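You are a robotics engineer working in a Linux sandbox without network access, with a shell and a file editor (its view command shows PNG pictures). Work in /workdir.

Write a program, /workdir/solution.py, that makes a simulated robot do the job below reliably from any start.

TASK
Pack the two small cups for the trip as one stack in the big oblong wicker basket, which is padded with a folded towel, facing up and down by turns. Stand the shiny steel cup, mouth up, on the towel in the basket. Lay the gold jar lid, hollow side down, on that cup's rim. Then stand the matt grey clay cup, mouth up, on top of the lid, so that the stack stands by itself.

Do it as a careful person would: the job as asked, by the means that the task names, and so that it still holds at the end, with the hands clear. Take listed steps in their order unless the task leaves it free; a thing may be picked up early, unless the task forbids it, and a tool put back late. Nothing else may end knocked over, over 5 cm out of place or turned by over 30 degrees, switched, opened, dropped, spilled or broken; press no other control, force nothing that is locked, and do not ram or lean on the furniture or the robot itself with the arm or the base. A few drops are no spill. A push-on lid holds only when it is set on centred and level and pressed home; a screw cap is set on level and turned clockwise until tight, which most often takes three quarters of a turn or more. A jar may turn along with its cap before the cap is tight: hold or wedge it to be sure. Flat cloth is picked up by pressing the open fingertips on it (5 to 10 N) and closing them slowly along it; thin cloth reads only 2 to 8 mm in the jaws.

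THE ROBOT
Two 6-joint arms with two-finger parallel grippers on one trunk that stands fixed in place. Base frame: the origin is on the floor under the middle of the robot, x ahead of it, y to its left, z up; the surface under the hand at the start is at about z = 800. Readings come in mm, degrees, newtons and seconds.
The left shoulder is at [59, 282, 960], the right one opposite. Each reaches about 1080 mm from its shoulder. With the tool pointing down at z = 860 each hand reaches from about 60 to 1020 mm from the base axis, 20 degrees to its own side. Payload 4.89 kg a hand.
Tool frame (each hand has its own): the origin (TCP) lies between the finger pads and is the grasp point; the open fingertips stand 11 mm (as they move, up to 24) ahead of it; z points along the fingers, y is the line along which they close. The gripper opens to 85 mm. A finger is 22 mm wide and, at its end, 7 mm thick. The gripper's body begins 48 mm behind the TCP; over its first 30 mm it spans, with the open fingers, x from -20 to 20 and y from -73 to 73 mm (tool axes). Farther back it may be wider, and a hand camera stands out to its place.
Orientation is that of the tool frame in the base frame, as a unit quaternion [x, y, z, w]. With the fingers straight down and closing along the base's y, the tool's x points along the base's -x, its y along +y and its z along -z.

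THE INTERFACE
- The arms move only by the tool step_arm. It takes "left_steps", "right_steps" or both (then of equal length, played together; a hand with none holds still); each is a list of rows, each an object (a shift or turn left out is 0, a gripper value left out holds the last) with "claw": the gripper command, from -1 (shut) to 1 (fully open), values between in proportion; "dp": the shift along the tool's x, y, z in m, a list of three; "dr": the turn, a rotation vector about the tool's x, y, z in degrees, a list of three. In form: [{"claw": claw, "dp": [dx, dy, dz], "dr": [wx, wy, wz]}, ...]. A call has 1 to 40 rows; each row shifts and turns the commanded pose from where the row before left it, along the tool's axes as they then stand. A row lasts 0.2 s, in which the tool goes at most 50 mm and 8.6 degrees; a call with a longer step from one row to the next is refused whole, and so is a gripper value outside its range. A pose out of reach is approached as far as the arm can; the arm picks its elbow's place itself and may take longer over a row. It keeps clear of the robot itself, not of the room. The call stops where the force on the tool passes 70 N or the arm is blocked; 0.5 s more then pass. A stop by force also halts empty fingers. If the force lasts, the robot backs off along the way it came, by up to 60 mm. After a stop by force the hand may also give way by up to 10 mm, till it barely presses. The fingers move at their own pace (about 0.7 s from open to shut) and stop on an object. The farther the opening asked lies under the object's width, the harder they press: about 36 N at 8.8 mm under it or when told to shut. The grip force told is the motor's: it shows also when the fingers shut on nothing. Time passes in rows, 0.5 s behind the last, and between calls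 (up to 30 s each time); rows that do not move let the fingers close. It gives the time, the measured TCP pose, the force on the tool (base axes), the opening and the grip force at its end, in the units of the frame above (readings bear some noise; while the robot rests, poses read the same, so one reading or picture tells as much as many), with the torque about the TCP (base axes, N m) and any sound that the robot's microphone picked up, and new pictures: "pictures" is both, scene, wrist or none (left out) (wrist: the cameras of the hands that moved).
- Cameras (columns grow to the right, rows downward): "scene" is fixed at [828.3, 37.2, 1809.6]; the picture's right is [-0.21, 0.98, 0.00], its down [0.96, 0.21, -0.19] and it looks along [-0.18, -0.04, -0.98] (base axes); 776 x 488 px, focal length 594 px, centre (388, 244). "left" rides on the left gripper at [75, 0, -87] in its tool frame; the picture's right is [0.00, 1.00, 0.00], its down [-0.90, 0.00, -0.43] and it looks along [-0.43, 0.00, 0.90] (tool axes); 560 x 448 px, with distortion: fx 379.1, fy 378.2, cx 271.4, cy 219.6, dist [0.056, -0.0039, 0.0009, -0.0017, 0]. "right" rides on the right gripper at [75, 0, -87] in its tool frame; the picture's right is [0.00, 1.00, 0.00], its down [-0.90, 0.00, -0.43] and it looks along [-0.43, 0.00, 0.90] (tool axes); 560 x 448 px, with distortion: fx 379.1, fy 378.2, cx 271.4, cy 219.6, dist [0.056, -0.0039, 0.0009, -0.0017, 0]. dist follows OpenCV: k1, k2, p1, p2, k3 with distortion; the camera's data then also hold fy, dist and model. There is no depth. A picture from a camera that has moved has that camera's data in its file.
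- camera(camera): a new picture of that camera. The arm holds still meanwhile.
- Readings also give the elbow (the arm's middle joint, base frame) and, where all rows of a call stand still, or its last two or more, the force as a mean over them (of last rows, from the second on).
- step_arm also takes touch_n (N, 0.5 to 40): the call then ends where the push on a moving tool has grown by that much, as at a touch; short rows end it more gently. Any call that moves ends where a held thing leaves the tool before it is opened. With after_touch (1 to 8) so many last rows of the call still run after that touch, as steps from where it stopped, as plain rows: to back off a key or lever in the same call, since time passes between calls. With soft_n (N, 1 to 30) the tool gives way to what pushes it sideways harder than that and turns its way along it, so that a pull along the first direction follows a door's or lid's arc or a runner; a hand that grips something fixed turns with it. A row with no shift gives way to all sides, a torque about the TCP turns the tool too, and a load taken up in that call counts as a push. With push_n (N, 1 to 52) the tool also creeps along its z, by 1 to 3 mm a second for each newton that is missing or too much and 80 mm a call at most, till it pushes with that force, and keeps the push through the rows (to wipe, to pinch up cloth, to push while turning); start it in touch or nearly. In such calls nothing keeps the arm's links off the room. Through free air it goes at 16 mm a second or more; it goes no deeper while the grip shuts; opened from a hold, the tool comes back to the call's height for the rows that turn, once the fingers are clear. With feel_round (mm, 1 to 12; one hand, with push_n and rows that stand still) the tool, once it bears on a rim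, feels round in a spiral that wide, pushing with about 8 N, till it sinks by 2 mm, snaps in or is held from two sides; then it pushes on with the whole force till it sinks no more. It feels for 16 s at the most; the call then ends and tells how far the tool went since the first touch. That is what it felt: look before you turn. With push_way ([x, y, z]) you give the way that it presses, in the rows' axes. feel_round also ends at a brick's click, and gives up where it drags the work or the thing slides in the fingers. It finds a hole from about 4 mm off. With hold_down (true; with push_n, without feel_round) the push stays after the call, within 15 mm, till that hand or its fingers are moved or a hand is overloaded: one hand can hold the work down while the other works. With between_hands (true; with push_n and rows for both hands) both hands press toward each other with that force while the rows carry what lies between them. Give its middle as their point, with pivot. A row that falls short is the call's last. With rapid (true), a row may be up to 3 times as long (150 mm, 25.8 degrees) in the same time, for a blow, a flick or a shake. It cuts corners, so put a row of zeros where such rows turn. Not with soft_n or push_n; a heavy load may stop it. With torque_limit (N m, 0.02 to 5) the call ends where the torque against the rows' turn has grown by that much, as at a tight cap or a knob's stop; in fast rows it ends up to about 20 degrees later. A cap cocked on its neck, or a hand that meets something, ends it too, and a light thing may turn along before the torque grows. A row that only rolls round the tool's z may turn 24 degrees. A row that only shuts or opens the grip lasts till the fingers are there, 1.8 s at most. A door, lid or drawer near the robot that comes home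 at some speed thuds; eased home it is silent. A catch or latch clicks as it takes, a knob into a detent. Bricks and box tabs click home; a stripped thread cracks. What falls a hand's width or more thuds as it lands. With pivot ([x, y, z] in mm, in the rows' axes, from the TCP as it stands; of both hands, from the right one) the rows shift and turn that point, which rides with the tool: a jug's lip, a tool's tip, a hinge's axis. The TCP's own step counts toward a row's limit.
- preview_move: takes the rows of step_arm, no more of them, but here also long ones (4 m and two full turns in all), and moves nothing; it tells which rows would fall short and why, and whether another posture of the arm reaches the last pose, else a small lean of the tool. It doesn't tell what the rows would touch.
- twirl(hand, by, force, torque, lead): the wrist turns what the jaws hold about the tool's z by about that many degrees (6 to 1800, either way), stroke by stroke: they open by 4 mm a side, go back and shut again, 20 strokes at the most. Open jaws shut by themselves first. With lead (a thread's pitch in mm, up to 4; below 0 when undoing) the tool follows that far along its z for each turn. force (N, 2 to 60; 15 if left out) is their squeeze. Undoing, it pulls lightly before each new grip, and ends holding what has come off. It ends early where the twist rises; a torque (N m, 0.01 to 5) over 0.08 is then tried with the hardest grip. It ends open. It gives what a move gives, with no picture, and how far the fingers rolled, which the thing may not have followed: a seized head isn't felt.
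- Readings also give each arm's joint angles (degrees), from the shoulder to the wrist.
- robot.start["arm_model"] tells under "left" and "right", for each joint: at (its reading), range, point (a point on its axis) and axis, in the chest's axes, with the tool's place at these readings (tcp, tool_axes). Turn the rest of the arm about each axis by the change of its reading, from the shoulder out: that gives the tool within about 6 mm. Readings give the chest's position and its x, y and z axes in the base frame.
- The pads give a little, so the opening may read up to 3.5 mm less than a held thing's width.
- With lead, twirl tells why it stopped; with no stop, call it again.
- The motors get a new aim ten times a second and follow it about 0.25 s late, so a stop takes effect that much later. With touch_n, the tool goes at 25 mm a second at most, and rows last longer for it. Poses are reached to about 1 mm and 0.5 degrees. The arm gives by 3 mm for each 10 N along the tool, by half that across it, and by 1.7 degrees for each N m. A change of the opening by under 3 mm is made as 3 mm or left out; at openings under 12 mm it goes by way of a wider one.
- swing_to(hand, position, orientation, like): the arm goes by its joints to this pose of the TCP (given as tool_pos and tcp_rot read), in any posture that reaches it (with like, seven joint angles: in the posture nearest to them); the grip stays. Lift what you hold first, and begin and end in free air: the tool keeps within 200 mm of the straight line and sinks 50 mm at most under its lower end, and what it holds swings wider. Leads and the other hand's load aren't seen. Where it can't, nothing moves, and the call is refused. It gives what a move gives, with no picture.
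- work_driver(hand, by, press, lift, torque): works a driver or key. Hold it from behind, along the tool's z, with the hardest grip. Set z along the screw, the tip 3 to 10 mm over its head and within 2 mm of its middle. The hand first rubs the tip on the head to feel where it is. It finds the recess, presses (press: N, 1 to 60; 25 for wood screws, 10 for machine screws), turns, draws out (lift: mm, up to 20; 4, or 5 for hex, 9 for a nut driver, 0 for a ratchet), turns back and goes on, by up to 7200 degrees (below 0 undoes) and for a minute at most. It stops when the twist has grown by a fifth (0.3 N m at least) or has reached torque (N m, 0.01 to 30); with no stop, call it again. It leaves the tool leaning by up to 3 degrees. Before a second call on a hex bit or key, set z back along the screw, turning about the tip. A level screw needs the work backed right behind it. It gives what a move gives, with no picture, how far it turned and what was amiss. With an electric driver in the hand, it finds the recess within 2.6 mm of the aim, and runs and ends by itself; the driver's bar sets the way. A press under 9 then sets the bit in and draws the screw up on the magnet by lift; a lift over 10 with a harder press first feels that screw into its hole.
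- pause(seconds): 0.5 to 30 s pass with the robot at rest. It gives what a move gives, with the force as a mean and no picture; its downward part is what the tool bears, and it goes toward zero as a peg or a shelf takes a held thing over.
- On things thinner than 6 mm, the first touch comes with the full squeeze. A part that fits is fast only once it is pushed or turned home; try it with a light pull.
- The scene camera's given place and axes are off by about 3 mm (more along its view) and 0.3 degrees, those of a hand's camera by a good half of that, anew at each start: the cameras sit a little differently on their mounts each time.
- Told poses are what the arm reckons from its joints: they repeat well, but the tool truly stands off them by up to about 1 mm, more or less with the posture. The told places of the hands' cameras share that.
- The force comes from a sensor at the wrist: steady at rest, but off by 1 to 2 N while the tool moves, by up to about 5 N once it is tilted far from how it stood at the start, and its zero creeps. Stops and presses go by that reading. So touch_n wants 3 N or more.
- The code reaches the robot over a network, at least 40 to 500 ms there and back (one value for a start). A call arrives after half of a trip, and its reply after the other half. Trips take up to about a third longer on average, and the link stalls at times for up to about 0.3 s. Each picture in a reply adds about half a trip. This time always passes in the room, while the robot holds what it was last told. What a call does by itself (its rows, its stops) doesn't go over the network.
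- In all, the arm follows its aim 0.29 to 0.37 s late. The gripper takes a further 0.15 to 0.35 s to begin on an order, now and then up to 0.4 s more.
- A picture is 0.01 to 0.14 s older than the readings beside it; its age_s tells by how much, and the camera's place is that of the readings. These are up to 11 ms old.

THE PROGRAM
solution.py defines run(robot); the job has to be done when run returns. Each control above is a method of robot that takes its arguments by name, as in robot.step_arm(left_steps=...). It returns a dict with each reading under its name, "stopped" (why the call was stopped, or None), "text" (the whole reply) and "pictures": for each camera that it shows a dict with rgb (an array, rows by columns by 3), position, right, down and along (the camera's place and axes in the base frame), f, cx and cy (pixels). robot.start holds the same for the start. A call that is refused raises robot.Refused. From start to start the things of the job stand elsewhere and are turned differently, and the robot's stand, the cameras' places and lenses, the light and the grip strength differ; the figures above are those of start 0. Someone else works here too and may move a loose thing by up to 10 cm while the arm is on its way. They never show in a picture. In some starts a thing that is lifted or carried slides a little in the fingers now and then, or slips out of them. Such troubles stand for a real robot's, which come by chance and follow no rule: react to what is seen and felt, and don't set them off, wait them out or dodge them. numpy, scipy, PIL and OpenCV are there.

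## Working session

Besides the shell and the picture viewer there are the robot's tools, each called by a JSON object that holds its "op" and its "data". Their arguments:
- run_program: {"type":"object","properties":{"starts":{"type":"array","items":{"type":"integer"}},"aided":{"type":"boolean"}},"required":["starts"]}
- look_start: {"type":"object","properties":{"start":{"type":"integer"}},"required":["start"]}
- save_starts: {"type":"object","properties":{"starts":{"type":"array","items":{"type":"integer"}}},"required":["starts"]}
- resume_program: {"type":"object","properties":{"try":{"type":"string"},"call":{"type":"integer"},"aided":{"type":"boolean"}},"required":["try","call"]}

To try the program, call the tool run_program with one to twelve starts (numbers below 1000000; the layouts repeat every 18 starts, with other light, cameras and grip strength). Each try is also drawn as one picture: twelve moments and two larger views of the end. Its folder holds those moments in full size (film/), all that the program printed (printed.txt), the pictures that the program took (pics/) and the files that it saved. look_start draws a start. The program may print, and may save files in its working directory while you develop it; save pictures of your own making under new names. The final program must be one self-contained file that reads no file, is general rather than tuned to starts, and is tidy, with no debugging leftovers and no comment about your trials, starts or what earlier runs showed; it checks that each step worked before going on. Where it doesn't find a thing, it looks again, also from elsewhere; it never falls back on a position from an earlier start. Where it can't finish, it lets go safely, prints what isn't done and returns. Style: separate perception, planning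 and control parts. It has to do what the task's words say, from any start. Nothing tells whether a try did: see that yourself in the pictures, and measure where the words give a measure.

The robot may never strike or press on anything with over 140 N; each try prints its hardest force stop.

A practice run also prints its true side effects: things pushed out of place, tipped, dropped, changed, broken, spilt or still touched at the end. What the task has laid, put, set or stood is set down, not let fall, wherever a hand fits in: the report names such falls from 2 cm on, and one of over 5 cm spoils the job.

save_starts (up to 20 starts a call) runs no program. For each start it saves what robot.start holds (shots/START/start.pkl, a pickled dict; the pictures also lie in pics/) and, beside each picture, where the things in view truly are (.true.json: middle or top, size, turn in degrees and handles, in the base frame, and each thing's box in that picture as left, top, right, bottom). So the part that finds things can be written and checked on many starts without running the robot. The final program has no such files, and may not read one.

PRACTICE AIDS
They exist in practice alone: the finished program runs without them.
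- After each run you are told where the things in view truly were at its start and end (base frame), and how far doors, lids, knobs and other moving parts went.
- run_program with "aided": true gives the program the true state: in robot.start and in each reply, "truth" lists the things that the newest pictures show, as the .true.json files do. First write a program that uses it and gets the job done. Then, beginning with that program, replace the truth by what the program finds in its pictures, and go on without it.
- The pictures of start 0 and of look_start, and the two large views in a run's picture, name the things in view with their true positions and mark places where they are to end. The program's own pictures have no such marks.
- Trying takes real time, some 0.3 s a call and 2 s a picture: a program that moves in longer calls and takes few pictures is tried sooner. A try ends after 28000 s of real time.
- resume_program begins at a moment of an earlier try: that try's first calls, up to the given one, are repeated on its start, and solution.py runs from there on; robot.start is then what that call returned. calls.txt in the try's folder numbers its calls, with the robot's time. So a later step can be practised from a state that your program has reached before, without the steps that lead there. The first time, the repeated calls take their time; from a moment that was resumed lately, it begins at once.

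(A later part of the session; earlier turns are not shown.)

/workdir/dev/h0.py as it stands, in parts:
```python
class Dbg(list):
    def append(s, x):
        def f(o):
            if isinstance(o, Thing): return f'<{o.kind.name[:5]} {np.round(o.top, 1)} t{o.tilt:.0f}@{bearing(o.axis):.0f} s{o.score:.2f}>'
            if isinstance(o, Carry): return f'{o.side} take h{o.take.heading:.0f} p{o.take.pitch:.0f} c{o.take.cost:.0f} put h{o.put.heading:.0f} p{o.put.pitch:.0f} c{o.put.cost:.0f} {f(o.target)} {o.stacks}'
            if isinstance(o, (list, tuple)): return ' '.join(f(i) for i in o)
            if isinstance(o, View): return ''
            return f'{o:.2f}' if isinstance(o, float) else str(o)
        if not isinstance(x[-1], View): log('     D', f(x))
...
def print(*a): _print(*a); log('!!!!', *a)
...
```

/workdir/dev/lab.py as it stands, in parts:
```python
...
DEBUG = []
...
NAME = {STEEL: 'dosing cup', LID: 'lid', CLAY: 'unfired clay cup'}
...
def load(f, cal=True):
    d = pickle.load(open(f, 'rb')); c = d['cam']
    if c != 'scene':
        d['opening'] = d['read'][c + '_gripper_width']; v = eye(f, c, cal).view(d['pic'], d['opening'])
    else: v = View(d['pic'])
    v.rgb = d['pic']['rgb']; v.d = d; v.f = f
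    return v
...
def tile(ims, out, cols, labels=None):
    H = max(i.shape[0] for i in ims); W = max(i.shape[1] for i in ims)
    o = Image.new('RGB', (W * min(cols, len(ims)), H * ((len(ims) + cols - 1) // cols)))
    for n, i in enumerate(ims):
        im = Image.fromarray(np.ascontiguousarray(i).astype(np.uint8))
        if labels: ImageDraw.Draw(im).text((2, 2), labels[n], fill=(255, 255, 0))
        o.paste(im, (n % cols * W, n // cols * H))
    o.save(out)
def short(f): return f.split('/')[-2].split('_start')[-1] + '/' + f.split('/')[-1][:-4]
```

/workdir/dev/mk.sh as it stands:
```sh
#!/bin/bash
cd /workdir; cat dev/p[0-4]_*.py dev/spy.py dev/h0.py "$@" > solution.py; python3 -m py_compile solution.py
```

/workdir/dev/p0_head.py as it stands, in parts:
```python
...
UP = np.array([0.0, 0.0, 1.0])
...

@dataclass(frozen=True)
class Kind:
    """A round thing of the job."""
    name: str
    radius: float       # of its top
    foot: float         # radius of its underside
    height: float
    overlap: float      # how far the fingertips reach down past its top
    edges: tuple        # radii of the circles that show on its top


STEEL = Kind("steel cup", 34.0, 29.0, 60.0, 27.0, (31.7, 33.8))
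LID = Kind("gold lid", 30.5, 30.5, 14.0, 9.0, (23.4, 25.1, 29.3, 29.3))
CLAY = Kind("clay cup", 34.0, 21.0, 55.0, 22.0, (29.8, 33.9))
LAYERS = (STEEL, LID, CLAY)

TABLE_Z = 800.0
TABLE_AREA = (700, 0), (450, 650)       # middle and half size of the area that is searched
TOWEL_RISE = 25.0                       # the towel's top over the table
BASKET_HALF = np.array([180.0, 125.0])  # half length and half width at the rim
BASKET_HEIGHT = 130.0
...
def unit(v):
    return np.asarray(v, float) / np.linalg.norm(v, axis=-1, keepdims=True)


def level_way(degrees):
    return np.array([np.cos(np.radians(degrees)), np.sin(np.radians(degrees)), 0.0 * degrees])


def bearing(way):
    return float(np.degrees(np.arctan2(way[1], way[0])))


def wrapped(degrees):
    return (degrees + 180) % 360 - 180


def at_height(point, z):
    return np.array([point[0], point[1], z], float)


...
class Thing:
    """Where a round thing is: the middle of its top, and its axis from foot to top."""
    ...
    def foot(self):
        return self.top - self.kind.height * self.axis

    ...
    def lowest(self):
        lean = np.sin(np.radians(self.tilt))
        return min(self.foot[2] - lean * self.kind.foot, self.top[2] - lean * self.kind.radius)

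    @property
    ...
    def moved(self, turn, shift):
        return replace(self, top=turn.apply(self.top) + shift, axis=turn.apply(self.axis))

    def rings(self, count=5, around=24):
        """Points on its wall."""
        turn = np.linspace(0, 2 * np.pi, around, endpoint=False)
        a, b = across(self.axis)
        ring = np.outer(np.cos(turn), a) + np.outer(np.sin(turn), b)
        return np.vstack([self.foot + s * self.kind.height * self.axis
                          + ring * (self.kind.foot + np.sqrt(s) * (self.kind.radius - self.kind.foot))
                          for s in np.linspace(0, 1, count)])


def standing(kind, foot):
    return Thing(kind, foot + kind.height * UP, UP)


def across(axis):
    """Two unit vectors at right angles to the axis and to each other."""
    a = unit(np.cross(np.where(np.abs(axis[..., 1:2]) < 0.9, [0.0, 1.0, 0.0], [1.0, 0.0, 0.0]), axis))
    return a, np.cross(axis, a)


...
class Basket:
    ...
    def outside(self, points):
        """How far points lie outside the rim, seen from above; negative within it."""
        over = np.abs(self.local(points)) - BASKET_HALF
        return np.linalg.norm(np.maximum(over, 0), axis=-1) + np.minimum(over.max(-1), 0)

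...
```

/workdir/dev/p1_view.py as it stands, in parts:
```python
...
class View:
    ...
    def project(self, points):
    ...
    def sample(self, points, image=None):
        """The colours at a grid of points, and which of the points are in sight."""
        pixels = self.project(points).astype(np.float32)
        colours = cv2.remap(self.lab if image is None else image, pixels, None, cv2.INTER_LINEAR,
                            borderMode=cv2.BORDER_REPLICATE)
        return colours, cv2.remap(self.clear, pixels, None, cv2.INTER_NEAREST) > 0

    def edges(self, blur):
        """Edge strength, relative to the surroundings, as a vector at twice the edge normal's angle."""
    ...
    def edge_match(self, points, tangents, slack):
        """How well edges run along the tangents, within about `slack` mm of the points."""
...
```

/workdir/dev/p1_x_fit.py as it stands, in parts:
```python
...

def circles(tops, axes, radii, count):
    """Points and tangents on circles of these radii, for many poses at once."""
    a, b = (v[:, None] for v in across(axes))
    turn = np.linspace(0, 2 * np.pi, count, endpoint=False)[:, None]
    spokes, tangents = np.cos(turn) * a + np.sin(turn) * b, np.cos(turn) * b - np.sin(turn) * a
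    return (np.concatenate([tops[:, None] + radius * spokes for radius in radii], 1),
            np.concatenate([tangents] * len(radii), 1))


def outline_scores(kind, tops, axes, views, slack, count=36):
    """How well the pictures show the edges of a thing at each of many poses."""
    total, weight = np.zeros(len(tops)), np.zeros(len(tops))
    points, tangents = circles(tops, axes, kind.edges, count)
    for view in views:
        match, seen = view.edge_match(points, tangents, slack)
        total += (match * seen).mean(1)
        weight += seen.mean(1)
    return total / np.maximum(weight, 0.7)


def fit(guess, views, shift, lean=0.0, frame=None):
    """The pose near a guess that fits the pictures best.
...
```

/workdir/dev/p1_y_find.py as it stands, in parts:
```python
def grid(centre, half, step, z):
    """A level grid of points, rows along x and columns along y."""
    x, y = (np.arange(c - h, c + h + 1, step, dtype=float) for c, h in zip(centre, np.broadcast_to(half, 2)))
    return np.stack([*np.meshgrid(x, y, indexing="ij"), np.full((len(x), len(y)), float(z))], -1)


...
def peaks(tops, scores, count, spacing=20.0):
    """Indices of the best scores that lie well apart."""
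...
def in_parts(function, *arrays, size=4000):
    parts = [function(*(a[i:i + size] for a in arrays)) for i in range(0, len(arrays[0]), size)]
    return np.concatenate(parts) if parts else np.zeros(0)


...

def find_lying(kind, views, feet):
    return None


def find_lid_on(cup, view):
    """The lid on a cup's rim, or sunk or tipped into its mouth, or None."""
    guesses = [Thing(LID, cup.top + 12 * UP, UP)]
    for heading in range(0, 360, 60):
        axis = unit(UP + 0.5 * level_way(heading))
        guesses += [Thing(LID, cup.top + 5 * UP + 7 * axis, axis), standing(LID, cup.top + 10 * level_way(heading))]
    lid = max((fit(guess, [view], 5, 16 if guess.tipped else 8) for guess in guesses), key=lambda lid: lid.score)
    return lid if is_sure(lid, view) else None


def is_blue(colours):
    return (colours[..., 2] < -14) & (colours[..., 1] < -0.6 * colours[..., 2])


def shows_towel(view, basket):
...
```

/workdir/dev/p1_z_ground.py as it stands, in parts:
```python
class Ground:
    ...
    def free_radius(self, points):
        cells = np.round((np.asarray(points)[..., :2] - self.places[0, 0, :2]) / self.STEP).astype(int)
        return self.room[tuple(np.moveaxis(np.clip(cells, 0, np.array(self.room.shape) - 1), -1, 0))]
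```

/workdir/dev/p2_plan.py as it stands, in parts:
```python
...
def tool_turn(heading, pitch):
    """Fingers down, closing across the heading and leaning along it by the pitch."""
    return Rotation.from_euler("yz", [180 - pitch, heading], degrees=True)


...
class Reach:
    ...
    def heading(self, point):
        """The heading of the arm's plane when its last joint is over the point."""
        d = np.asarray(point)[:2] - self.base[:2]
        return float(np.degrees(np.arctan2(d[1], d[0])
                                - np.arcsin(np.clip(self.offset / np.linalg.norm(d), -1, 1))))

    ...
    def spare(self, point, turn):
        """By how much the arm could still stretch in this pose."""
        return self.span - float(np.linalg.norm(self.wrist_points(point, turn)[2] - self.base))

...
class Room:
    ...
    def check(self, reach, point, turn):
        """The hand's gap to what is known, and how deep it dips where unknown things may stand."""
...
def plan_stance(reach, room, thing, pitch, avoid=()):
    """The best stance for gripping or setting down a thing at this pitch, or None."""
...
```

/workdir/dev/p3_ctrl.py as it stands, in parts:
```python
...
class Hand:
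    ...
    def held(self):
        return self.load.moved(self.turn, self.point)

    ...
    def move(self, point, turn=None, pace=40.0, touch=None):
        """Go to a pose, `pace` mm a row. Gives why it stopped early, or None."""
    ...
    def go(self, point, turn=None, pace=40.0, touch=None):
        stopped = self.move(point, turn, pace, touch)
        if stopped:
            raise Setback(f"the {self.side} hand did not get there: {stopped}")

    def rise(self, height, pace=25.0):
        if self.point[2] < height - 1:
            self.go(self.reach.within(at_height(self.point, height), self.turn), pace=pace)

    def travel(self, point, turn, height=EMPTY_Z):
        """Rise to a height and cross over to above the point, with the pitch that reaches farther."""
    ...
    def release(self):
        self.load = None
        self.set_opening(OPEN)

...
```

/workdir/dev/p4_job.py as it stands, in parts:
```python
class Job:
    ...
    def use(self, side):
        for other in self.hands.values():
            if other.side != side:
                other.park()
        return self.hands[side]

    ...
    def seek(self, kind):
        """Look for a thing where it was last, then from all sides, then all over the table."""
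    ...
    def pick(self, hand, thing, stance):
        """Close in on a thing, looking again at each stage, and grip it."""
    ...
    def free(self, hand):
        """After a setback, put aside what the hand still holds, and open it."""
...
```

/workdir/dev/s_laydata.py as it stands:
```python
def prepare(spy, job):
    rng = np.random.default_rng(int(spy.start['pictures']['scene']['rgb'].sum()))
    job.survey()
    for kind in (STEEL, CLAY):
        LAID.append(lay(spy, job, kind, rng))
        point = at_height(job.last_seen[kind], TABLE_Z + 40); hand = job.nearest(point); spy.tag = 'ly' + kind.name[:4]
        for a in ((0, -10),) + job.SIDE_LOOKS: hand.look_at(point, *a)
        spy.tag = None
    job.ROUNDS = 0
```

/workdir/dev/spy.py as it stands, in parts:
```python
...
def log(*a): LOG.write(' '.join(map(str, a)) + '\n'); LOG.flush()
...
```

```bash
cd /workdir && cat > dev/s_lay.py <<'E'
def lay(spy, job, kind, rng):
    """practice scenario: take a cup and let it topple somewhere"""
    for _ in range(4):
        try: return lay_once(spy, job, kind, rng)
        except Setback as s:
            print('lay setback', s)
            for h in job.hands.values(): job.free(h)
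def lay_once(spy, job, kind, rng):
    thing = job.scene.loose.pop(kind, None) or job.seek(kind)
    job.last_seen[kind] = thing.middle
    opts = [(st.cost, h.side, st) for h in job.hands.values() for p in (0, 10, 20, 30) for st in [plan_stance(h.reach, job.scene.room(thing), thing, p)] if st]
    _, side, st = min(opts, key=lambda o: o[0]); hand = job.use(side)
    job.pick(hand, thing, st)
    hand.go(hand.point + 12 * UP, pace=6); hand.rise(1000)
    g = job.scene.ground; pl = g.places[::5, ::5].reshape(-1, 3); fr = g.free_radius(pl)
    for o in job.scene.loose.values(): fr = np.minimum(fr, np.linalg.norm((pl - o.middle)[:, :2], axis=1) - 50)
    for o in LAID: fr = np.minimum(fr, np.linalg.norm((pl - o)[:, :2], axis=1) - 60)
    near = np.linalg.norm((pl - job.scene.basket.towel - [0, -320, 0])[:, :2], axis=1) < 330
    pl = pl[(fr > 24) & near & (pl[:, 0] > job.scene.basket.towel[0] - 220) & (pl[:, 0] < job.scene.basket.towel[0] + 80) & (job.scene.basket.outside(pl) > 60)]
    room = job.scene.room(thing); want = rng.uniform(-180, 180); want_x = job.scene.basket.towel[0] + rng.uniform(-220, 80)
    for i in range(6000):
        p = pl[rng.integers(len(pl))]; head = hand.reach.heading(p) + rng.uniform(-150, 150); pitch = st.pitch + (rng.choice([-60, 55]) if kind is CLAY else -78)
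        turn = tool_turn(head, pitch); th = hand.load.moved(turn, np.zeros(3))
        if abs(wrapped(bearing(th.axis) - want)) > 20 + i / 30 or abs(p[0] - want_x) > 30 + i / 20: continue
        pt = at_height(p - th.middle, TABLE_Z + 5 - th.lowest)
        if hand.reach.spare(pt, turn) > 15 and hand.reach.spare(at_height(pt, 1000), turn) > 10:
            gap, dip = room.check(hand.reach, pt, turn)
            if gap > 8 and dip < 0.6: break
    hand.travel(pt, turn, 1000); hand.go(pt + 20 * UP, pace=12, touch=6); hand.move(pt, pace=4, touch=4)
    log('LAY', kind.name, np.round(p), 'mouth', round(bearing(hand.held.axis)), 'tilt', round(hand.held.tilt), 'pitch', pitch)
    hand.release(); spy.pause(seconds=1); hand.move(hand.point - 70 * hand.turn.apply(UP), pace=15); spy.pause(seconds=2)
    job.last_seen[kind] = p + rng.normal(size=3) * [35, 35, 0]
    return p
LAID = []
E
dev/mk.sh dev/s_lay.py dev/s_laydata.py
```

```text
(no output)
```

{"op": "run_program", "data": {"starts": [5,9,16], "aided": true}}

```text
start 5: the program ran to its end; ended at 219 s after 102 calls; force stops 0; side effects: dose cup tipped; raw cup tipped; picture: runs/017_start5/film.png
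truly, at the start (base frame, mm): dosing cup middle [900.0, -100.0, 830.0], turned 0.0 degrees; folded tea towel middle [850.0, 180.0, 816.0], turned 0.0 degrees; lid middle [800.0, -80.0, 807.0], turned 0.0 degrees; unfired clay cup middle [900.0, -200.0, 828.0], turned 0.0 degrees; banding wheel head middle [607.0, 220.0, 885.0], turned to -0.0 degrees (shut 0.0, open 360.0); banding wheel middle [600.0, 220.0, 830.0], turned 90.0 degrees; slip brush middle [503.0, 80.0, 804.0], turned 0.0 degrees; plain terracotta pot middle [550.0, 380.0, 846.0], turned 0.0 degrees; stapler arm middle [520.0, -369.0, 841.0], turned to -0.0 degrees (shut 0.0, open 9.0); stapler middle [520.0, -370.0, 816.0], turned 90.0 degrees; card reader middle [670.0, -233.0, 827.0], turned 90.0 degrees; tape dispenser middle [620.0, -370.0, 836.0], turned 95.0 degrees; white slip tin middle [700.0, 0.0, 809.0], turned 0.0 degrees; card reader five key middle [711.0, -233.0, 831.0], slid to -0.0 (shut 0.0, open 2.0); sheet of wrapping paper middle [590.0, -100.0, 800.0], its own corners [[713.0, -196.0, 800.0], [706.0, 4.0, 800.0], [467.0, -4.0, 801.0], [474.0, -204.0, 800.0]], 100% lying open; cone of red wool middle [740.0, 420.0, 865.0], turned 0.0 degrees
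truly, at the end (base frame, mm): dosing cup middle [720.0, -88.0, 832.0], turned -142.0 degrees; folded tea towel middle [850.0, 180.0, 816.0], turned 0.0 degrees; lid middle [800.0, -80.0, 807.0], turned 0.0 degrees; unfired clay cup middle [661.0, -132.0, 831.0], turned -153.0 degrees; spare jar lid middle [520.0, 520.0, 872.0], turned -90.0 degrees; stapler arm middle [520.0, -369.0, 841.0], turned to -0.0 degrees (shut 0.0, open 9.0); plain terracotta pot middle [550.0, 380.0, 846.0], turned 0.0 degrees; spare jar middle [520.0, 520.0, 837.0], turned -90.0 degrees; stapler middle [520.0, -370.0, 816.0], turned 90.0 degrees; banding wheel head middle [607.0, 220.0, 885.0], turned to -0.0 degrees (shut 0.0, open 360.0); tape dispenser middle [620.0, -370.0, 836.0], turned 95.0 degrees; cone of red wool middle [740.0, 420.0, 865.0], turned 0.0 degrees; banding wheel middle [600.0, 220.0, 830.0], turned 90.0 degrees; card reader middle [670.0, -233.0, 827.0], turned 90.0 degrees; yarn core middle [720.0, 540.0, 842.0], turned 0.0 degrees; card reader five key middle [711.0, -233.0, 831.0], slid to -0.0 (shut 0.0, open 2.0)
truly, parts that move: banding wheel head turns from 0 (shut) to 360 (open) degrees: -0 at the start, -0 to -0 on the way, -0 at the end; stapler arm turns from 0 (shut) to 9 (open) degrees: -0 at the start, -0 to -0 on the way, -0 at the end; card reader five key slides from 0 (shut) to 2 (open) mm: -0 at the start, -0 to -0 on the way, -0 at the end; card reader cancel key slides from 0 (shut) to 2 (open) mm: -0 at the start, -0 to -0 on the way, -0 at the end; card reader enter key slides from 0 (shut) to 2 (open) mm: -0 at the start, -0 to -0 on the way, -0 at the end; calculator 8 key slides from 0 (shut) to 3 (open) mm: -0 at the start, -0 to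 -0 on the way, -0 at the end; calculator 9 key slides from 0 (shut) to 3 (open) mm: -0 at the start, -0 to -0 on the way, -0 at the end; calculator 7 key slides from 0 (shut) to 3 (open) mm: -0 at the start, -0 to -0 on the way, -0 at the end
lay setback the steel cup is no longer where it was seen
None; not in place: steel cup, gold lid, clay cup

start 9: the program ran to its end; ended at 190 s after 93 calls; force stops 0; side effects: dose cup tipped; raw cup tipped; picture: runs/017_start9/film.png
truly, at the start (base frame, mm): dosing cup middle [950.0, -150.0, 830.0], turned 0.0 degrees; folded tea towel middle [900.0, 130.0, 816.0], turned 0.0 degrees; lid middle [850.0, -130.0, 807.0], turned 0.0 degrees; unfired clay cup middle [950.0, -250.0, 828.0], turned 0.0 degrees; banding wheel head middle [657.0, 170.0, 885.0], turned to -0.0 degrees (shut 0.0, open 360.0); card reader middle [720.0, -283.0, 827.0], turned 90.0 degrees; card reader five key middle [761.0, -283.0, 831.0], slid to -0.0 (shut 0.0, open 2.0); card reader cancel key middle [793.0, -299.0, 825.0], slid to -0.0 (shut 0.0, open 2.0); card reader enter key middle [793.0, -266.0, 825.0], slid to -0.0 (shut 0.0, open 2.0); tape dispenser middle [670.0, -420.0, 836.0], turned 95.0 degrees; stapler arm middle [570.0, -419.0, 841.0], turned to -0.0 degrees (shut 0.0, open 9.0); stapler middle [570.0, -420.0, 816.0], turned 90.0 degrees; slip brush middle [553.0, 30.0, 804.0], turned 0.0 degrees; banding wheel middle [650.0, 170.0, 830.0], turned 90.0 degrees; calculator clear key middle [880.0, -323.0, 824.0], slid to -0.0 (shut 0.0, open 3.0); calculator 9 key middle [880.0, -354.0, 824.0], slid to -0.0 (shut 0.0, open 3.0)
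truly, at the end (base frame, mm): dosing cup middle [672.0, -75.0, 832.0], turned -159.0 degrees; folded tea towel middle [900.0, 130.0, 816.0], turned 0.0 degrees; lid middle [850.0, -130.0, 807.0], turned 0.0 degrees; unfired clay cup middle [700.0, -139.0, 831.0], turned 58.0 degrees; stapler arm middle [570.0, -419.0, 841.0], turned to -0.0 degrees (shut 0.0, open 9.0); plain terracotta pot middle [600.0, 330.0, 846.0], turned 0.0 degrees; stapler middle [570.0, -420.0, 816.0], turned 90.0 degrees; tape dispenser middle [670.0, -420.0, 836.0], turned 95.0 degrees; banding wheel head middle [657.0, 170.0, 885.0], turned to -0.0 degrees (shut 0.0, open 360.0); card reader middle [720.0, -283.0, 827.0], turned 90.0 degrees; cone of red wool middle [790.0, 370.0, 865.0], turned 0.0 degrees; card reader five key middle [761.0, -283.0, 831.0], slid to -0.0 (shut 0.0, open 2.0); banding wheel middle [650.0, 170.0, 830.0], turned 90.0 degrees; sheet of wrapping paper middle [640.0, -150.0, 800.0], its own corners [[763.0, -246.0, 800.0], [756.0, -46.0, 800.0], [517.0, -54.0, 801.0], [524.0, -254.0, 800.0]], 100% lying open; card reader cancel key middle [793.0, -299.0, 825.0], slid to -0.0 (shut 0.0, open 2.0)
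truly, parts that move: banding wheel head turns from 0 (shut) to 360 (open) degrees: -0 at the start, -0 to -0 on the way, -0 at the end; card reader five key slides from 0 (shut) to 2 (open) mm: -0 at the start, -0 to -0 on the way, -0 at the end; card reader cancel key slides from 0 (shut) to 2 (open) mm: -0 at the start, -0 to -0 on the way, -0 at the end; card reader enter key slides from 0 (shut) to 2 (open) mm: -0 at the start, -0 to -0 on the way, -0 at the end; stapler arm turns from 0 (shut) to 9 (open) degrees: -0 at the start, -0 to -0 on the way, -0 at the end; calculator clear key slides from 0 (shut) to 3 (open) mm: -0 at the start, -0 to -0 on the way, -0 at the end; calculator 9 key slides from 0 (shut) to 3 (open) mm: -0 at the start, -0 to -0 on the way, -0 at the end; calculator 8 key slides from 0 (shut) to 3 (open) mm: -0 at the start, -0 to -0 on the way, -0 at the end
None; not in place: steel cup, gold lid, clay cup

start 16: the program ran to its end; ended at 319 s after 157 calls; force stops 0; side effects: raw cup is still touched; picture: runs/017_start16/film.png
truly, at the start (base frame, mm): dosing cup middle [900.0, -100.0, 830.0], turned 0.0 degrees; folded tea towel middle [850.0, 180.0, 816.0], turned 0.0 degrees; lid middle [800.0, -80.0, 807.0], turned 0.0 degrees; unfired clay cup middle [900.0, -200.0, 828.0], turned 0.0 degrees; banding wheel head middle [607.0, 220.0, 885.0], turned to -0.0 degrees (shut 0.0, open 360.0); stapler arm middle [520.0, -369.0, 841.0], turned to -0.0 degrees (shut 0.0, open 9.0); card reader middle [670.0, -233.0, 827.0], turned 90.0 degrees; stapler middle [520.0, -370.0, 816.0], turned 90.0 degrees; sheet of wrapping paper middle [590.0, -100.0, 800.0], its own corners [[713.0, -196.0,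 800.0], [706.0, 4.0, 800.0], [467.0, -4.0, 801.0], [474.0, -204.0, 800.0]], 100% lying open; card reader five key middle [711.0, -233.0, 831.0], slid to -0.0 (shut 0.0, open 2.0); tape dispenser middle [620.0, -370.0, 836.0], turned 95.0 degrees; banding wheel middle [600.0, 220.0, 830.0], turned 90.0 degrees; plain terracotta pot middle [550.0, 380.0, 846.0], turned 0.0 degrees; card reader enter key middle [743.0, -216.0, 825.0], slid to -0.0 (shut 0.0, open 2.0); card reader cancel key middle [743.0, -249.0, 825.0], slid to -0.0 (shut 0.0, open 2.0); slip brush middle [503.0, 80.0, 804.0], turned 0.0 degrees
truly, at the end (base frame, mm): dosing cup middle [549.0, -111.0, 830.0], turned -29.0 degrees; folded tea towel middle [850.0, 180.0, 816.0], turned 0.0 degrees; lid middle [800.0, -80.0, 807.0], turned 0.0 degrees; unfired clay cup middle [893.0, -201.0, 978.0], turned 0.0 degrees; calculator minus key middle [892.0, -274.0, 824.0], slid to -0.0 (shut 0.0, open 3.0); calculator plus key middle [923.0, -274.0, 824.0], slid to -0.0 (shut 0.0, open 3.0); calculator times key middle [861.0, -273.0, 824.0], slid to -0.0 (shut 0.0, open 3.0); calculator clear key middle [830.0, -273.0, 824.0], slid to -0.0 (shut 0.0, open 3.0); calculator 3 key middle [892.0, -305.0, 824.0], slid to -0.0 (shut 0.0, open 3.0); calculator equals key middle [923.0, -305.0, 824.0], slid to -0.0 (shut 0.0, open 3.0); calculator 6 key middle [861.0, -304.0, 824.0], slid to -0.0 (shut 0.0, open 3.0); calculator 9 key middle [830.0, -304.0, 824.0], slid to -0.0 (shut 0.0, open 3.0); calculator 2 key middle [892.0, -336.0, 824.0], slid to -0.0 (shut 0.0, open 3.0); calculator double zero key middle [923.0, -336.0, 824.0], slid to -0.0 (shut 0.0, open 3.0); calculator 5 key middle [861.0,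 -335.0, 824.0], slid to -0.0 (shut 0.0, open 3.0); desk calculator middle [850.0, -320.0, 816.0], turned 90.0 degrees
truly, parts that move: banding wheel head turns from 0 (shut) to 360 (open) degrees: -0 at the start, -0 to -0 on the way, -0 at the end; stapler arm turns from 0 (shut) to 9 (open) degrees: -0 at the start, -0 to -0 on the way, -0 at the end; card reader five key slides from 0 (shut) to 2 (open) mm: -0 at the start, -0 to -0 on the way, -0 at the end; card reader enter key slides from 0 (shut) to 2 (open) mm: -0 at the start, -0 to -0 on the way, -0 at the end; card reader cancel key slides from 0 (shut) to 2 (open) mm: -0 at the start, -0 to -0 on the way, -0 at the end; calculator 8 key slides from 0 (shut) to 3 (open) mm: -0 at the start, -0 to -0 on the way, -0 at the end; calculator 9 key slides from 0 (shut) to 3 (open) mm: -0 at the start, -0 to -0 on the way, -0 at the end; calculator 7 key slides from 0 (shut) to 3 (open) mm: -0 at the start, -0 to -0 on the way, -0 at the end
lay setback the right hand did not get there: stopped in row 12 (right hand): the arm was blocked (forearm on something outside); the commanded pose is now the measured one
lay setback the left hand did not get there: fell short
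lay setback the left hand did not get there: fell short
lay setback the left hand did not get there: fell short
CRASH TypeError("unsupported operand type(s) for -: 'float' and 'NoneType'") 1248
```

```bash
cd /workdir && grep -v "D \|LOOK" runs/017_start16/log.txt | grep -B2 "!!!!" | cut -c1-330 | head -30; grep -h "LAY" runs/017_*/log.txt; python3 - <<'E'
exec(open('dev/lab.py').read())
fs=sorted(glob.glob('/workdir/runs/017_start[59]/*_ly*.pkl'))
tile([cv2.resize(load(f).rgb,None,fx=0.55,fy=0.55,interpolation=cv2.INTER_AREA) for f in fs],'/tmp/a.png',5,[short(f) for f in fs])
print([load(f).d['truth'][NAME[STEEL]] for f in fs[:1]])
E
```

```text
   63.5 r 16 [649.6, 39.8, 999.1] 67.3 24.5 [-1.7, -0.3, 0.2]  
   70.4 r 12 [647.4, 42.0, 889.9] 67.3 24.3 [-1.9, -0.9, 0.0] stopped in row 12 (right hand): the arm was blocked (forearm 
!!!! lay setback the right hand did not get there: stopped in row 12 (right hand): the arm was blocked (forearm on something outside); the commanded pose is now the measured one
--
   129.1 l 16 [401.8, -86.5, 999.4] 67.3 24.0 [-0.9, 2.0, -0.2]  
   138.2 l 40 [424.1, -108.2, 862.3] 67.3 24.1 [-1.3, 2.3, 0.0]  
!!!! lay setback the left hand did not get there: fell short
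--
   186.7 l 16 [521.4, 17.7, 1001.5] 67.3 24.2 [-0.1, 1.2, -1.1]  
   193.3 l 17 [552.0, 1.4, 864.9] 67.3 23.9 [-0.8, 1.7, -1.3]  
!!!! lay setback the left hand did not get there: fell short
--
   242.7 l 16 [504.6, -173.4, 999.8] 67.3 24.4 [-1.1, 0.5, 0.8]  
   249.3 l 27 [529.2, -195.9, 862.8] 67.3 23.5 [-1.6, 0.9, 1.1]  
!!!! lay setback the left hand did not get there: fell short
--
TypeError: unsupported operand type(s) for -: 'float' and 'NoneType'

!!!! CRASH TypeError("unsupported operand type(s) for -: 'float' and 'NoneType'") 1248
LAY steel cup [710. -80. 800.] mouth -59 tilt 78 pitch -68
LAY clay cup [ 680. -160.  800.] mouth 108 tilt 55 pitch 55
LAY steel cup [680. -80. 800.] mouth -71 tilt 78 pitch -68
LAY clay cup [ 730. -150.  800.] mouth 145 tilt 60 pitch -50
[{'name': 'dosing cup', 'centre': [721.0, -89.0, 832.0], 'size': [68.0, 66.0, 60.0], 'yaw': -146.0, 'tilt': 87, 'foot_top_z': [784.0, 881.0]}]
```

View /tmp/a.png

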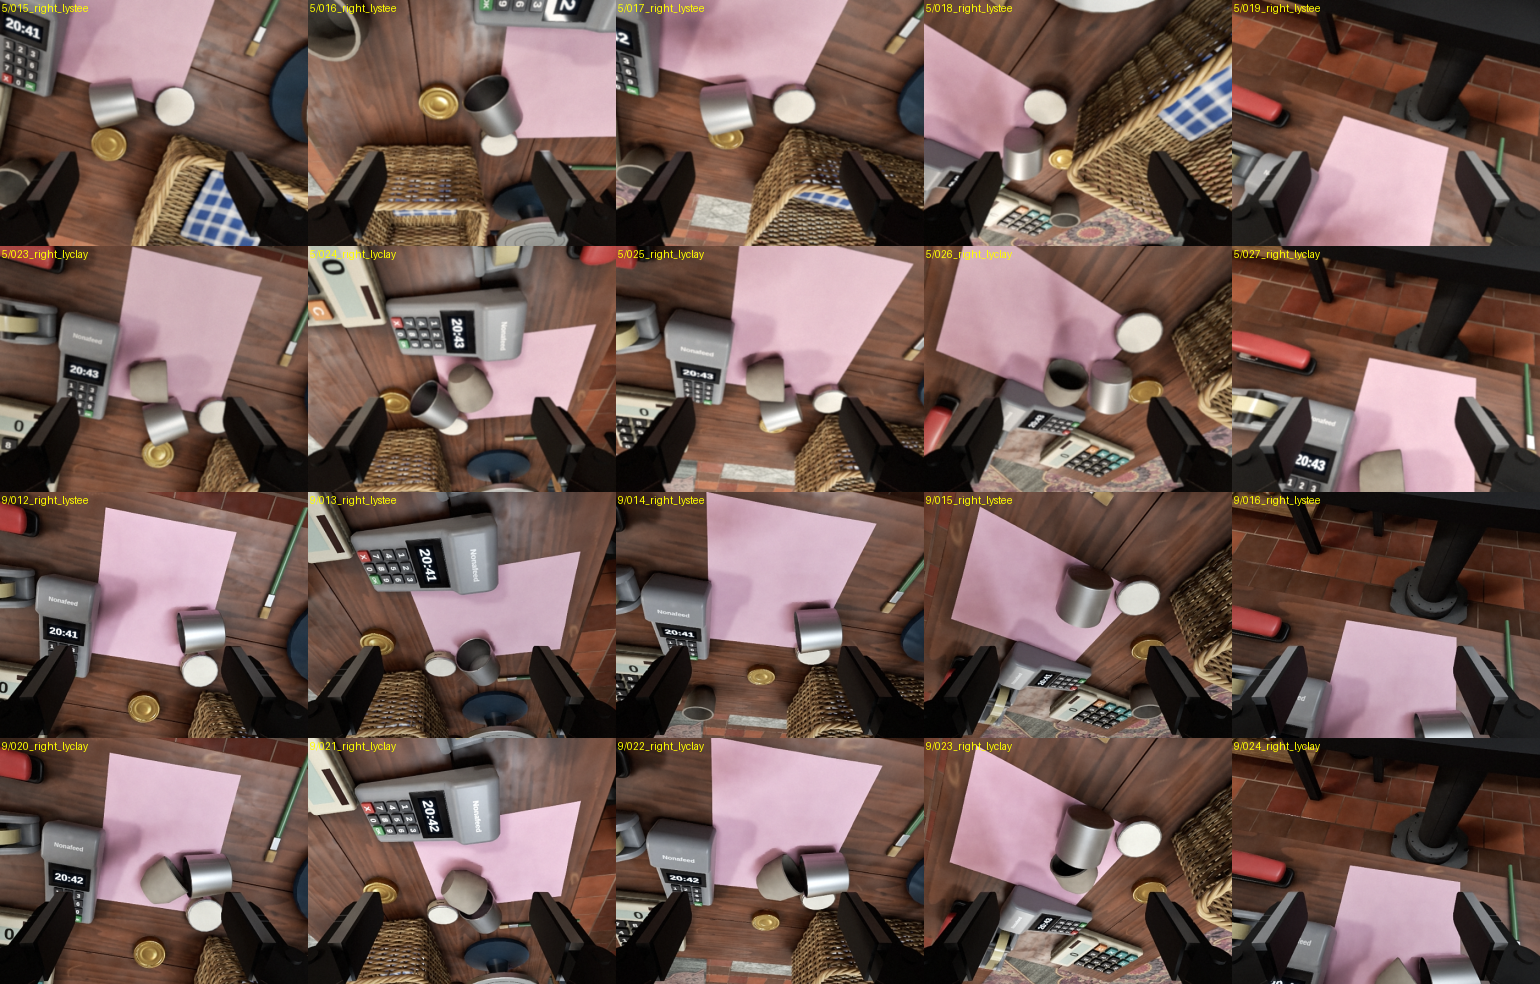

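```bash
cd /workdir && python3 - <<'E'
def sub(f,a,b):
    s=open(f).read(); assert s.count(a)==1,(f,a,s.count(a)); open(f,'w').write(s.replace(a,b))
sub('dev/p0_head.py','''    radius: float       # of its top
    foot: float         # radius of its underside
    height: float
    overlap: float      # how far the fingertips reach down past its top
    edges: tuple        # radii of the circles that show on its top


STEEL = Kind("steel cup", 34.0, 29.0, 60.0, 27.0, (31.7, 33.8))
LID = Kind("gold lid", 30.5, 30.5, 14.0, 9.0, (23.4, 25.1, 29.3, 29.3))
CLAY = Kind("clay cup", 34.0, 21.0, 55.0, 22.0, (29.8, 33.9))
''','''    height: float
    wall: tuple         # its radii at even steps from foot to top
    edges: tuple        # radii of the circles that show on its top
    overlap: float      # how far the fingertips reach down past its top

    @property
    def radius(self):
        return self.wall[-1]


STEEL = Kind("steel cup", 60.0, (30.5, 31.3, 32.0, 32.7, 33.4, 34.0), (31.7, 33.8), 27.0)
LID = Kind("gold lid", 14.0, (30.5, 30.5), (23.4, 25.1, 29.3, 29.3), 9.0)
CLAY = Kind("clay cup", 55.0, (21.0, 26.8, 30.5, 32.0, 33.0, 34.0), (29.8, 33.9), 22.0)
''')
sub('dev/p0_head.py','''        lean = np.sin(np.radians(self.tilt))
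        return min(self.foot[2] - lean * self.kind.foot, self.top[2] - lean * self.kind.radius)
''','''        return float(self.rings()[:, 2].min())
''')
sub('dev/p0_head.py','''    def rings(self, count=5, around=24):
        """Points on its wall."""
        turn = np.linspace(0, 2 * np.pi, around, endpoint=False)
        a, b = across(self.axis)
        ring = np.outer(np.cos(turn), a) + np.outer(np.sin(turn), b)
        return np.vstack([self.foot + s * self.kind.height * self.axis
                          + ring * (self.kind.foot + np.sqrt(s) * (self.kind.radius - self.kind.foot))
                          for s in np.linspace(0, 1, count)])
''','''    def rings(self):
        """Points on its wall."""
        middles = np.linspace(self.foot, self.top, len(self.kind.wall))
        return np.vstack([circles(middle[None], self.axis[None], [radius], 36)[0][0]
                          for middle, radius in zip(middles, self.kind.wall)])
''')
s=open('dev/p1_x_fit.py').read()
i=s.index('def circles('); j=s.index('def outline_scores')
circ=s[i:j]
s=s[:i]+'''def cup_outline(kind, tops, axes, camera):
    """Points and tangents on a cup's outline for many poses, and which of them the camera can see."""
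    sight = unit(camera - tops + kind.height / 2 * axes)
    facing = (sight * axes).sum(1, keepdims=True)
    shares = np.linspace(0.05, 0.95, 10)
    steps = np.linspace(0, 1, len(kind.wall))
    radii, slopes = (np.interp(shares, steps, v) for v in (kind.wall, np.gradient(kind.wall, steps * kind.height)))
    parts = []
    for depth, radius, slope in ((0, kind.edges[1], 0), (0, kind.edges[0], None), (kind.height, kind.wall[0], slopes[0])):
        points, tangents = circles(tops - depth * axes, axes, [radius], 24)
        shown = np.broadcast_to(facing * (-1 if depth else 1) > 0.1, points.shape[:2])
        if slope is not None:
            shown = shown | ((np.cross(tangents, axes[:, None]) * sight[:, None]).sum(-1) > slope * facing)
        parts.append((points, tangents, shown))
    near = unit(sight - facing * axes)
    cosine = slopes * facing / np.sqrt(1.0001 - facing ** 2)
    for side in (-1, 1):
        spokes = (cosine[..., None] * near[:, None]
                  + side * np.sqrt(1 - np.minimum(cosine ** 2, 1))[..., None] * np.cross(axes, near)[:, None])
        points = tops[:, None] + ((shares - 1) * kind.height)[:, None] * axes[:, None] + radii[:, None] * spokes
        parts.append((points, axes[:, None] + slopes[:, None] * spokes, np.abs(cosine) < 1))
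    return [np.concatenate(part, 1) for part in zip(*parts)]


'''+s[j:]
open('dev/p1_x_fit.py','w').write(s)
sub('dev/p0_head.py','''@dataclass
class Basket:''',circ+'''@dataclass
class Basket:''')
sub('dev/p1_x_fit.py','''    points, tangents = circles(tops, axes, kind.edges, count)
    for view in views:
        match, seen = view.edge_match(points, tangents, slack)
        total += (match * seen).mean(1)
        weight += seen.mean(1)
''','''    lying = kind is not LID and axes[:, 2].mean() < 0.5
    for view in views:
        if lying:
            points, tangents, shown = cup_outline(kind, tops, axes, view.position)
        else:
            points, tangents = circles(tops, axes, kind.edges, count)
            shown = np.ones(points.shape[:2], bool)
        match, seen = view.edge_match(points, tangents, slack)
        total += (match * seen * shown).sum(1) / shown.sum(1)
        weight += (seen * shown).sum(1) / shown.sum(1)
''')
E
cat > /tmp/prof.py <<'E'
exec(open('/workdir/dev/lab.py').read())
from scipy.optimize import minimize
sets=[]
for run in ('014_start1','017_start5','017_start9'):
    for k in (STEEL,CLAY):
        vs=[load(f) for f in sorted(glob.glob(f'/workdir/runs/{run}/*_ly{k.name[:4]}.pkl'))]
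        t=vs[0].d['truth'][NAME[k]]
        if t['tilt']<60: continue
        c=np.array(t['centre']); best=None
        for h in range(0,360,20):
            ax=unit(level_way(h)+0.05*UP); g=Thing(k,c+k.height/2*ax,ax)
            s=outline_scores(k,g.top[None],g.axis[None],vs,2.0)[0]
            if best is None or s>best[0]: best=(s,g)
        th=fit(best[1],vs[:4],(6,6,3),14)
        print(run,k.name,c,[v.d['truth'][NAME[k]]['centre'] for v in vs][3],np.round(th.middle,1),round(th.tilt,1),round(bearing(th.axis)),round(th.score,2),[round(float(outline_scores(k,th.top[None],th.axis[None],[v],0.3)[0]),2) for v in vs])
        sets.append((k,vs,th))
pickle.dump([(k.name,[v.f for v in vs],th.top,th.axis) for k,vs,th in sets],open('/tmp/sets.pkl','wb'))
ims=[]
for k,vs,th in sets:
    for v in vs[:4]:
        c=v.project(th.middle); S=3; R=60
        M=np.array([[S,0,S*(R-c[0])],[0,S,S*(R-c[1])]]); im=cv2.warpAffine(v.rgb,M,(2*R*S,2*R*S),flags=cv2.INTER_CUBIC)
        p,t,sh=cup_outline(k,th.top[None],th.axis[None],v.position)
        for q in v.project(p[sh]): cv2.circle(im,tuple(np.round(M@np.r_[q,1]).astype(int)),1,(0,255,0),-1)
        ims.append(im)
tile(ims[:4]+ims[4:8]+ims[8:12],'/tmp/a.png',4)
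E
python3 /tmp/prof.py
```

```text
014_start1 clay cup [ 620. -122.  831.] [620.0, -122.0, 831.0] [ 620.8 -122.6  829.7] 86.6 156 0.99 [0.9, 1.17, 0.9, 0.97, 0.96]
017_start5 steel cup [721. -89. 832.] [721.0, -89.0, 832.0] [721.  -89.8 832.4] 87.4 -59 1.02 [0.91, 1.04, 1.1, 0.91, 0.0]
017_start5 clay cup [ 661. -132.  831.] [661.0, -132.0, 831.0] [ 661.8 -133.1  831.5] 88.6 107 1.11 [1.0, 1.27, 1.14, 0.93, 1.02]
017_start9 steel cup [672. -76. 832.] [672.0, -76.0, 832.0] [672.6 -76.1 832.1] 87.0 -72 1.34 [1.29, 0.97, 1.42, 1.39, 0.8]
017_start9 clay cup [ 700. -139.  831.] [700.0, -139.0, 831.0] [ 701.1 -139.1  830.9] 87.6 138 0.95 [0.85, 1.36, 0.95, 0.52, 0.37]
```

View /tmp/a.png

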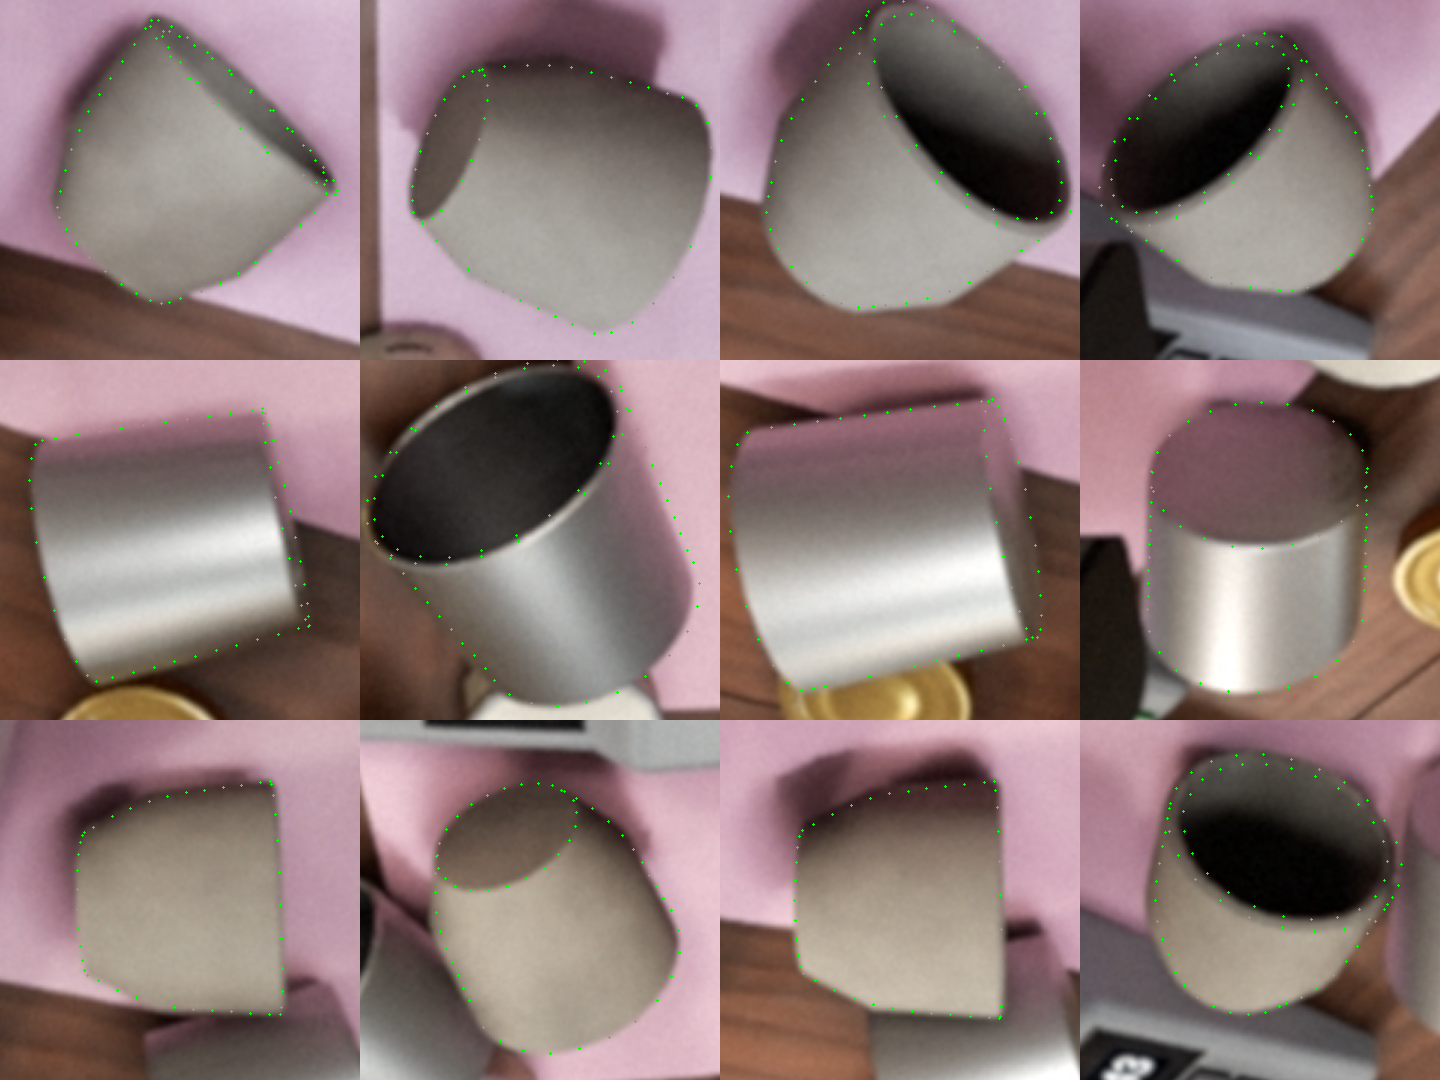

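```bash
cd /workdir && cat > /tmp/prof2.py <<'E'
exec(open('/workdir/dev/lab.py').read())
sets=[({'steel cup':STEEL,'clay cup':CLAY}[n],[load(f) for f in fs],t,a) for n,fs,t,a in pickle.load(open('/tmp/sets.pkl','rb'))]
def sc(k,wall):
    kk=replace(k,wall=wall); return np.mean([fit(Thing(kk,t,a),vs[:4],2,3).score for k2,vs,t,a in sets if k2 is k])
for w in [(30.5,34),(29.5,33.6),(30.5,33.2),(30,33.6),(31,33.6),(30,32.6)]: print(w,round(sc(STEEL,w),3))
for w in [(21,32,33,34),(21,31,32.5,34),(22,31,32.5,34),(20,31,32.5,34),(21,30,32.5,34),(21,26.5,32,32.7,33.3,34),(21,31.5,32.5,33.5)]: print(w,round(sc(CLAY,w),3))
E
python3 /tmp/prof2.py
```

```text
(30.5, 34) 1.177
(29.5, 33.6) 1.147
(30.5, 33.2) 1.16
(30, 33.6) 1.172
(31, 33.6) 1.15
(30, 32.6) 1.119
(21, 32, 33, 34) 1.092
(21, 31, 32.5, 34) 1.061
(22, 31, 32.5, 34) 1.08
(20, 31, 32.5, 34) 1.019
(21, 30, 32.5, 34) 1.015
(21, 26.5, 32, 32.7, 33.3, 34) 1.061
(21, 31.5, 32.5, 33.5) 1.068
```

```bash
cd /workdir && python3 - <<'E'
def sub(f,a,b):
    s=open(f).read(); assert s.count(a)==1,(f,a,s.count(a)); open(f,'w').write(s.replace(a,b))
sub('dev/p0_head.py','(30.5, 31.3, 32.0, 32.7, 33.4, 34.0)','(30.4, 31.6, 32.8, 34.0)')
sub('dev/p0_head.py','(21.0, 26.8, 30.5, 32.0, 33.0, 34.0)','(21.5, 32.0, 33.0, 34.0)')
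sub('dev/p1_x_fit.py','''    steps = np.linspace(0, 1, len(kind.wall))
    radii, slopes = (np.interp(shares, steps, v) for v in (kind.wall, np.gradient(kind.wall, steps * kind.height)))
''','''    radii = np.interp(shares, np.linspace(0, 1, len(kind.wall)), kind.wall)
    slopes = np.gradient(radii, shares * kind.height)
''')
sub('dev/p0_head.py','''def standing(kind, foot):
    return Thing(kind, foot + kind.height * UP, UP)
''','''def standing(kind, foot):
    return Thing(kind, foot + kind.height * UP, UP)


def on_its_side(kind, place, heading):
    """A cup that lies on a place with its mouth toward the heading."""
    axis = unit(level_way(heading) + 0.05 * UP)
    return Thing(kind, place + (kind.radius - 2) * UP + kind.height / 2 * axis, axis)
''')
sub('dev/p1_y_find.py','''def find_lying(kind, views, feet):
    return None
''','''def find_lying(kind, views, feet):
    """A cup of this kind that lies on its side at one of the places, or None."""
    def greyness(places):
        colours, seen = zip(*(view.sample(places[:, None] + 1.5 * kind.radius * UP) for view in views))
        grey = np.linalg.norm(np.array(colours)[..., 1:], axis=-1) < 18
        return (grey & np.array(seen)).sum((0, 2)) / np.maximum(np.sum(seen, (0, 2)), 1)

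    if kind is LID:
        return None
    feet = feet[in_parts(greyness, feet) > 0.6][::2]
    cups = [on_its_side(kind, np.zeros(3), heading) for heading in range(0, 360, 20)]
    tops = np.vstack([feet + cup.top for cup in cups])
    axes = np.repeat([cup.axis for cup in cups], len(feet), axis=0)
    rough = in_parts(lambda t, a: outline_scores(kind, t, a, views, 2.0), tops, axes)
    found = [fit(Thing(kind, tops[i], axes[i]), views, (7, 7, 4), 14) for i in peaks(tops, rough, 8)]
    DEBUG.append((found, len(feet), rough.max()))
    return max((cup for cup in found if cup.score > 0.7), key=lambda cup: cup.score, default=None)
''')
E
cat > /tmp/fl.py <<'E'
exec(open('/workdir/dev/lab.py').read())
from multiprocessing import Pool
jobs=[]
for run in ('014_start1','017_start5','017_start9'):
    for tag in ('stee','clay'):
        fs=sorted(glob.glob(f'/workdir/runs/{run}/*_ly{tag}.pkl'))[:4]
        for k in (0,2): jobs.append((fs,k))
def go(j):
    fs,k=j; k=LAYERS[k]; vs=[load(f) for f in fs]; t=vs[0].d['truth'][NAME[k]]
    c=vs[0].d['truth'][NAME[STEEL if 'stee' in fs[0] else CLAY]]['centre']
    DEBUG.clear(); t0=time.time(); r=find_lying(k,vs,grid(c[:2],200,3,TABLE_Z).reshape(-1,3)); found,n,rm=DEBUG[-1]
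    return f"{short(fs[0])} {k.name[:5]} true {t['centre'][:2]} t{t['tilt']} n{n} r{rm:.2f} {time.time()-t0:.0f}s | "+' '.join(f'({x.middle[0]:.0f},{x.middle[1]:.0f})@{bearing(x.axis):.0f}:{x.score:.2f}' for x in sorted(found,key=lambda x:-x.score)[:4])
with Pool(4) as p:
    for l in p.imap(go,jobs): print(l)
E
nproc; OMP_NUM_THREADS=1 python3 /tmp/fl.py
```

```text
2
1/012_right_lystee steel true [484.0, -69.0] t0 n6572 r0.34 21s | (561,-226)@-97:0.55 (483,-71)@25:0.55 (485,-75)@-154:0.49 (514,-228)@-88:0.48
1/012_right_lystee clay  true [850.0, -200.0] t0 n6572 r0.36 32s | (480,-71)@26:0.58 (650,1)@-61:0.50 (481,-65)@-53:0.50 (662,1)@-169:0.47
1/020_right_lyclay steel true [484.0, -69.0] t0 n5593 r0.47 24s | (622,-123)@155:0.86 (667,-305)@1:0.83 (622,-122)@-25:0.65 (484,-70)@127:0.54
1/020_right_lyclay clay  true [620.0, -122.0] t87 n5593 r0.58 23s | (621,-123)@156:1.09 (664,-309)@6:0.70 (483,-61)@-145:0.55 (479,-69)@49:0.49
5/015_right_lystee steel true [721.0, -89.0] t87 n3934 r0.63 11s | (721,-90)@-59:1.02 (722,-91)@120:0.80 (722,-244)@7:0.78 (765,-281)@-94:0.78
5/015_right_lystee clay  true [900.0, -200.0] t0 n3934 r0.50 16s | (674,-239)@-1:0.88 (674,-240)@180:0.73 (715,-242)@-1:0.71 (722,-90)@-61:0.68
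5/023_right_lyclay steel true [720.0, -88.0] t87 n4957 r0.56 17s | (663,-134)@108:0.94 (721,-89)@-56:0.93 (660,-135)@-72:0.69 (795,-328)@-85:0.60
5/023_right_lyclay clay  true [661.0, -132.0] t87 n4957 r0.50 25s | (662,-133)@107:1.17 (721,-91)@-56:0.64 (612,-321)@-81:0.60 (660,-136)@-157:0.58
9/012_right_lystee steel true [672.0, -76.0] t87 n5761 r0.50 26s | (673,-76)@-72:1.34 (674,-76)@109:0.86 (642,107)@-1:0.76 (626,111)@-3:0.74
9/012_right_lystee clay  true [950.0, -250.0] t0 n5761 r0.40 22s | (673,-79)@-73:1.00 (572,110)@19:0.81 (632,110)@-1:0.71 (648,107)@8:0.66
9/020_right_lyclay steel true [672.0, -75.0] t87 n5126 r0.40 15s | (674,-75)@106:0.71 (699,-134)@141:0.64 (557,52)@7:0.61 (851,-337)@-2:0.56
9/020_right_lyclay clay  true [700.0, -139.0] t87 n5126 r0.51 12s | (701,-139)@138:1.05 (671,-74)@-69:0.73 (590,56)@19:0.62 (660,-277)@179:0.54
```

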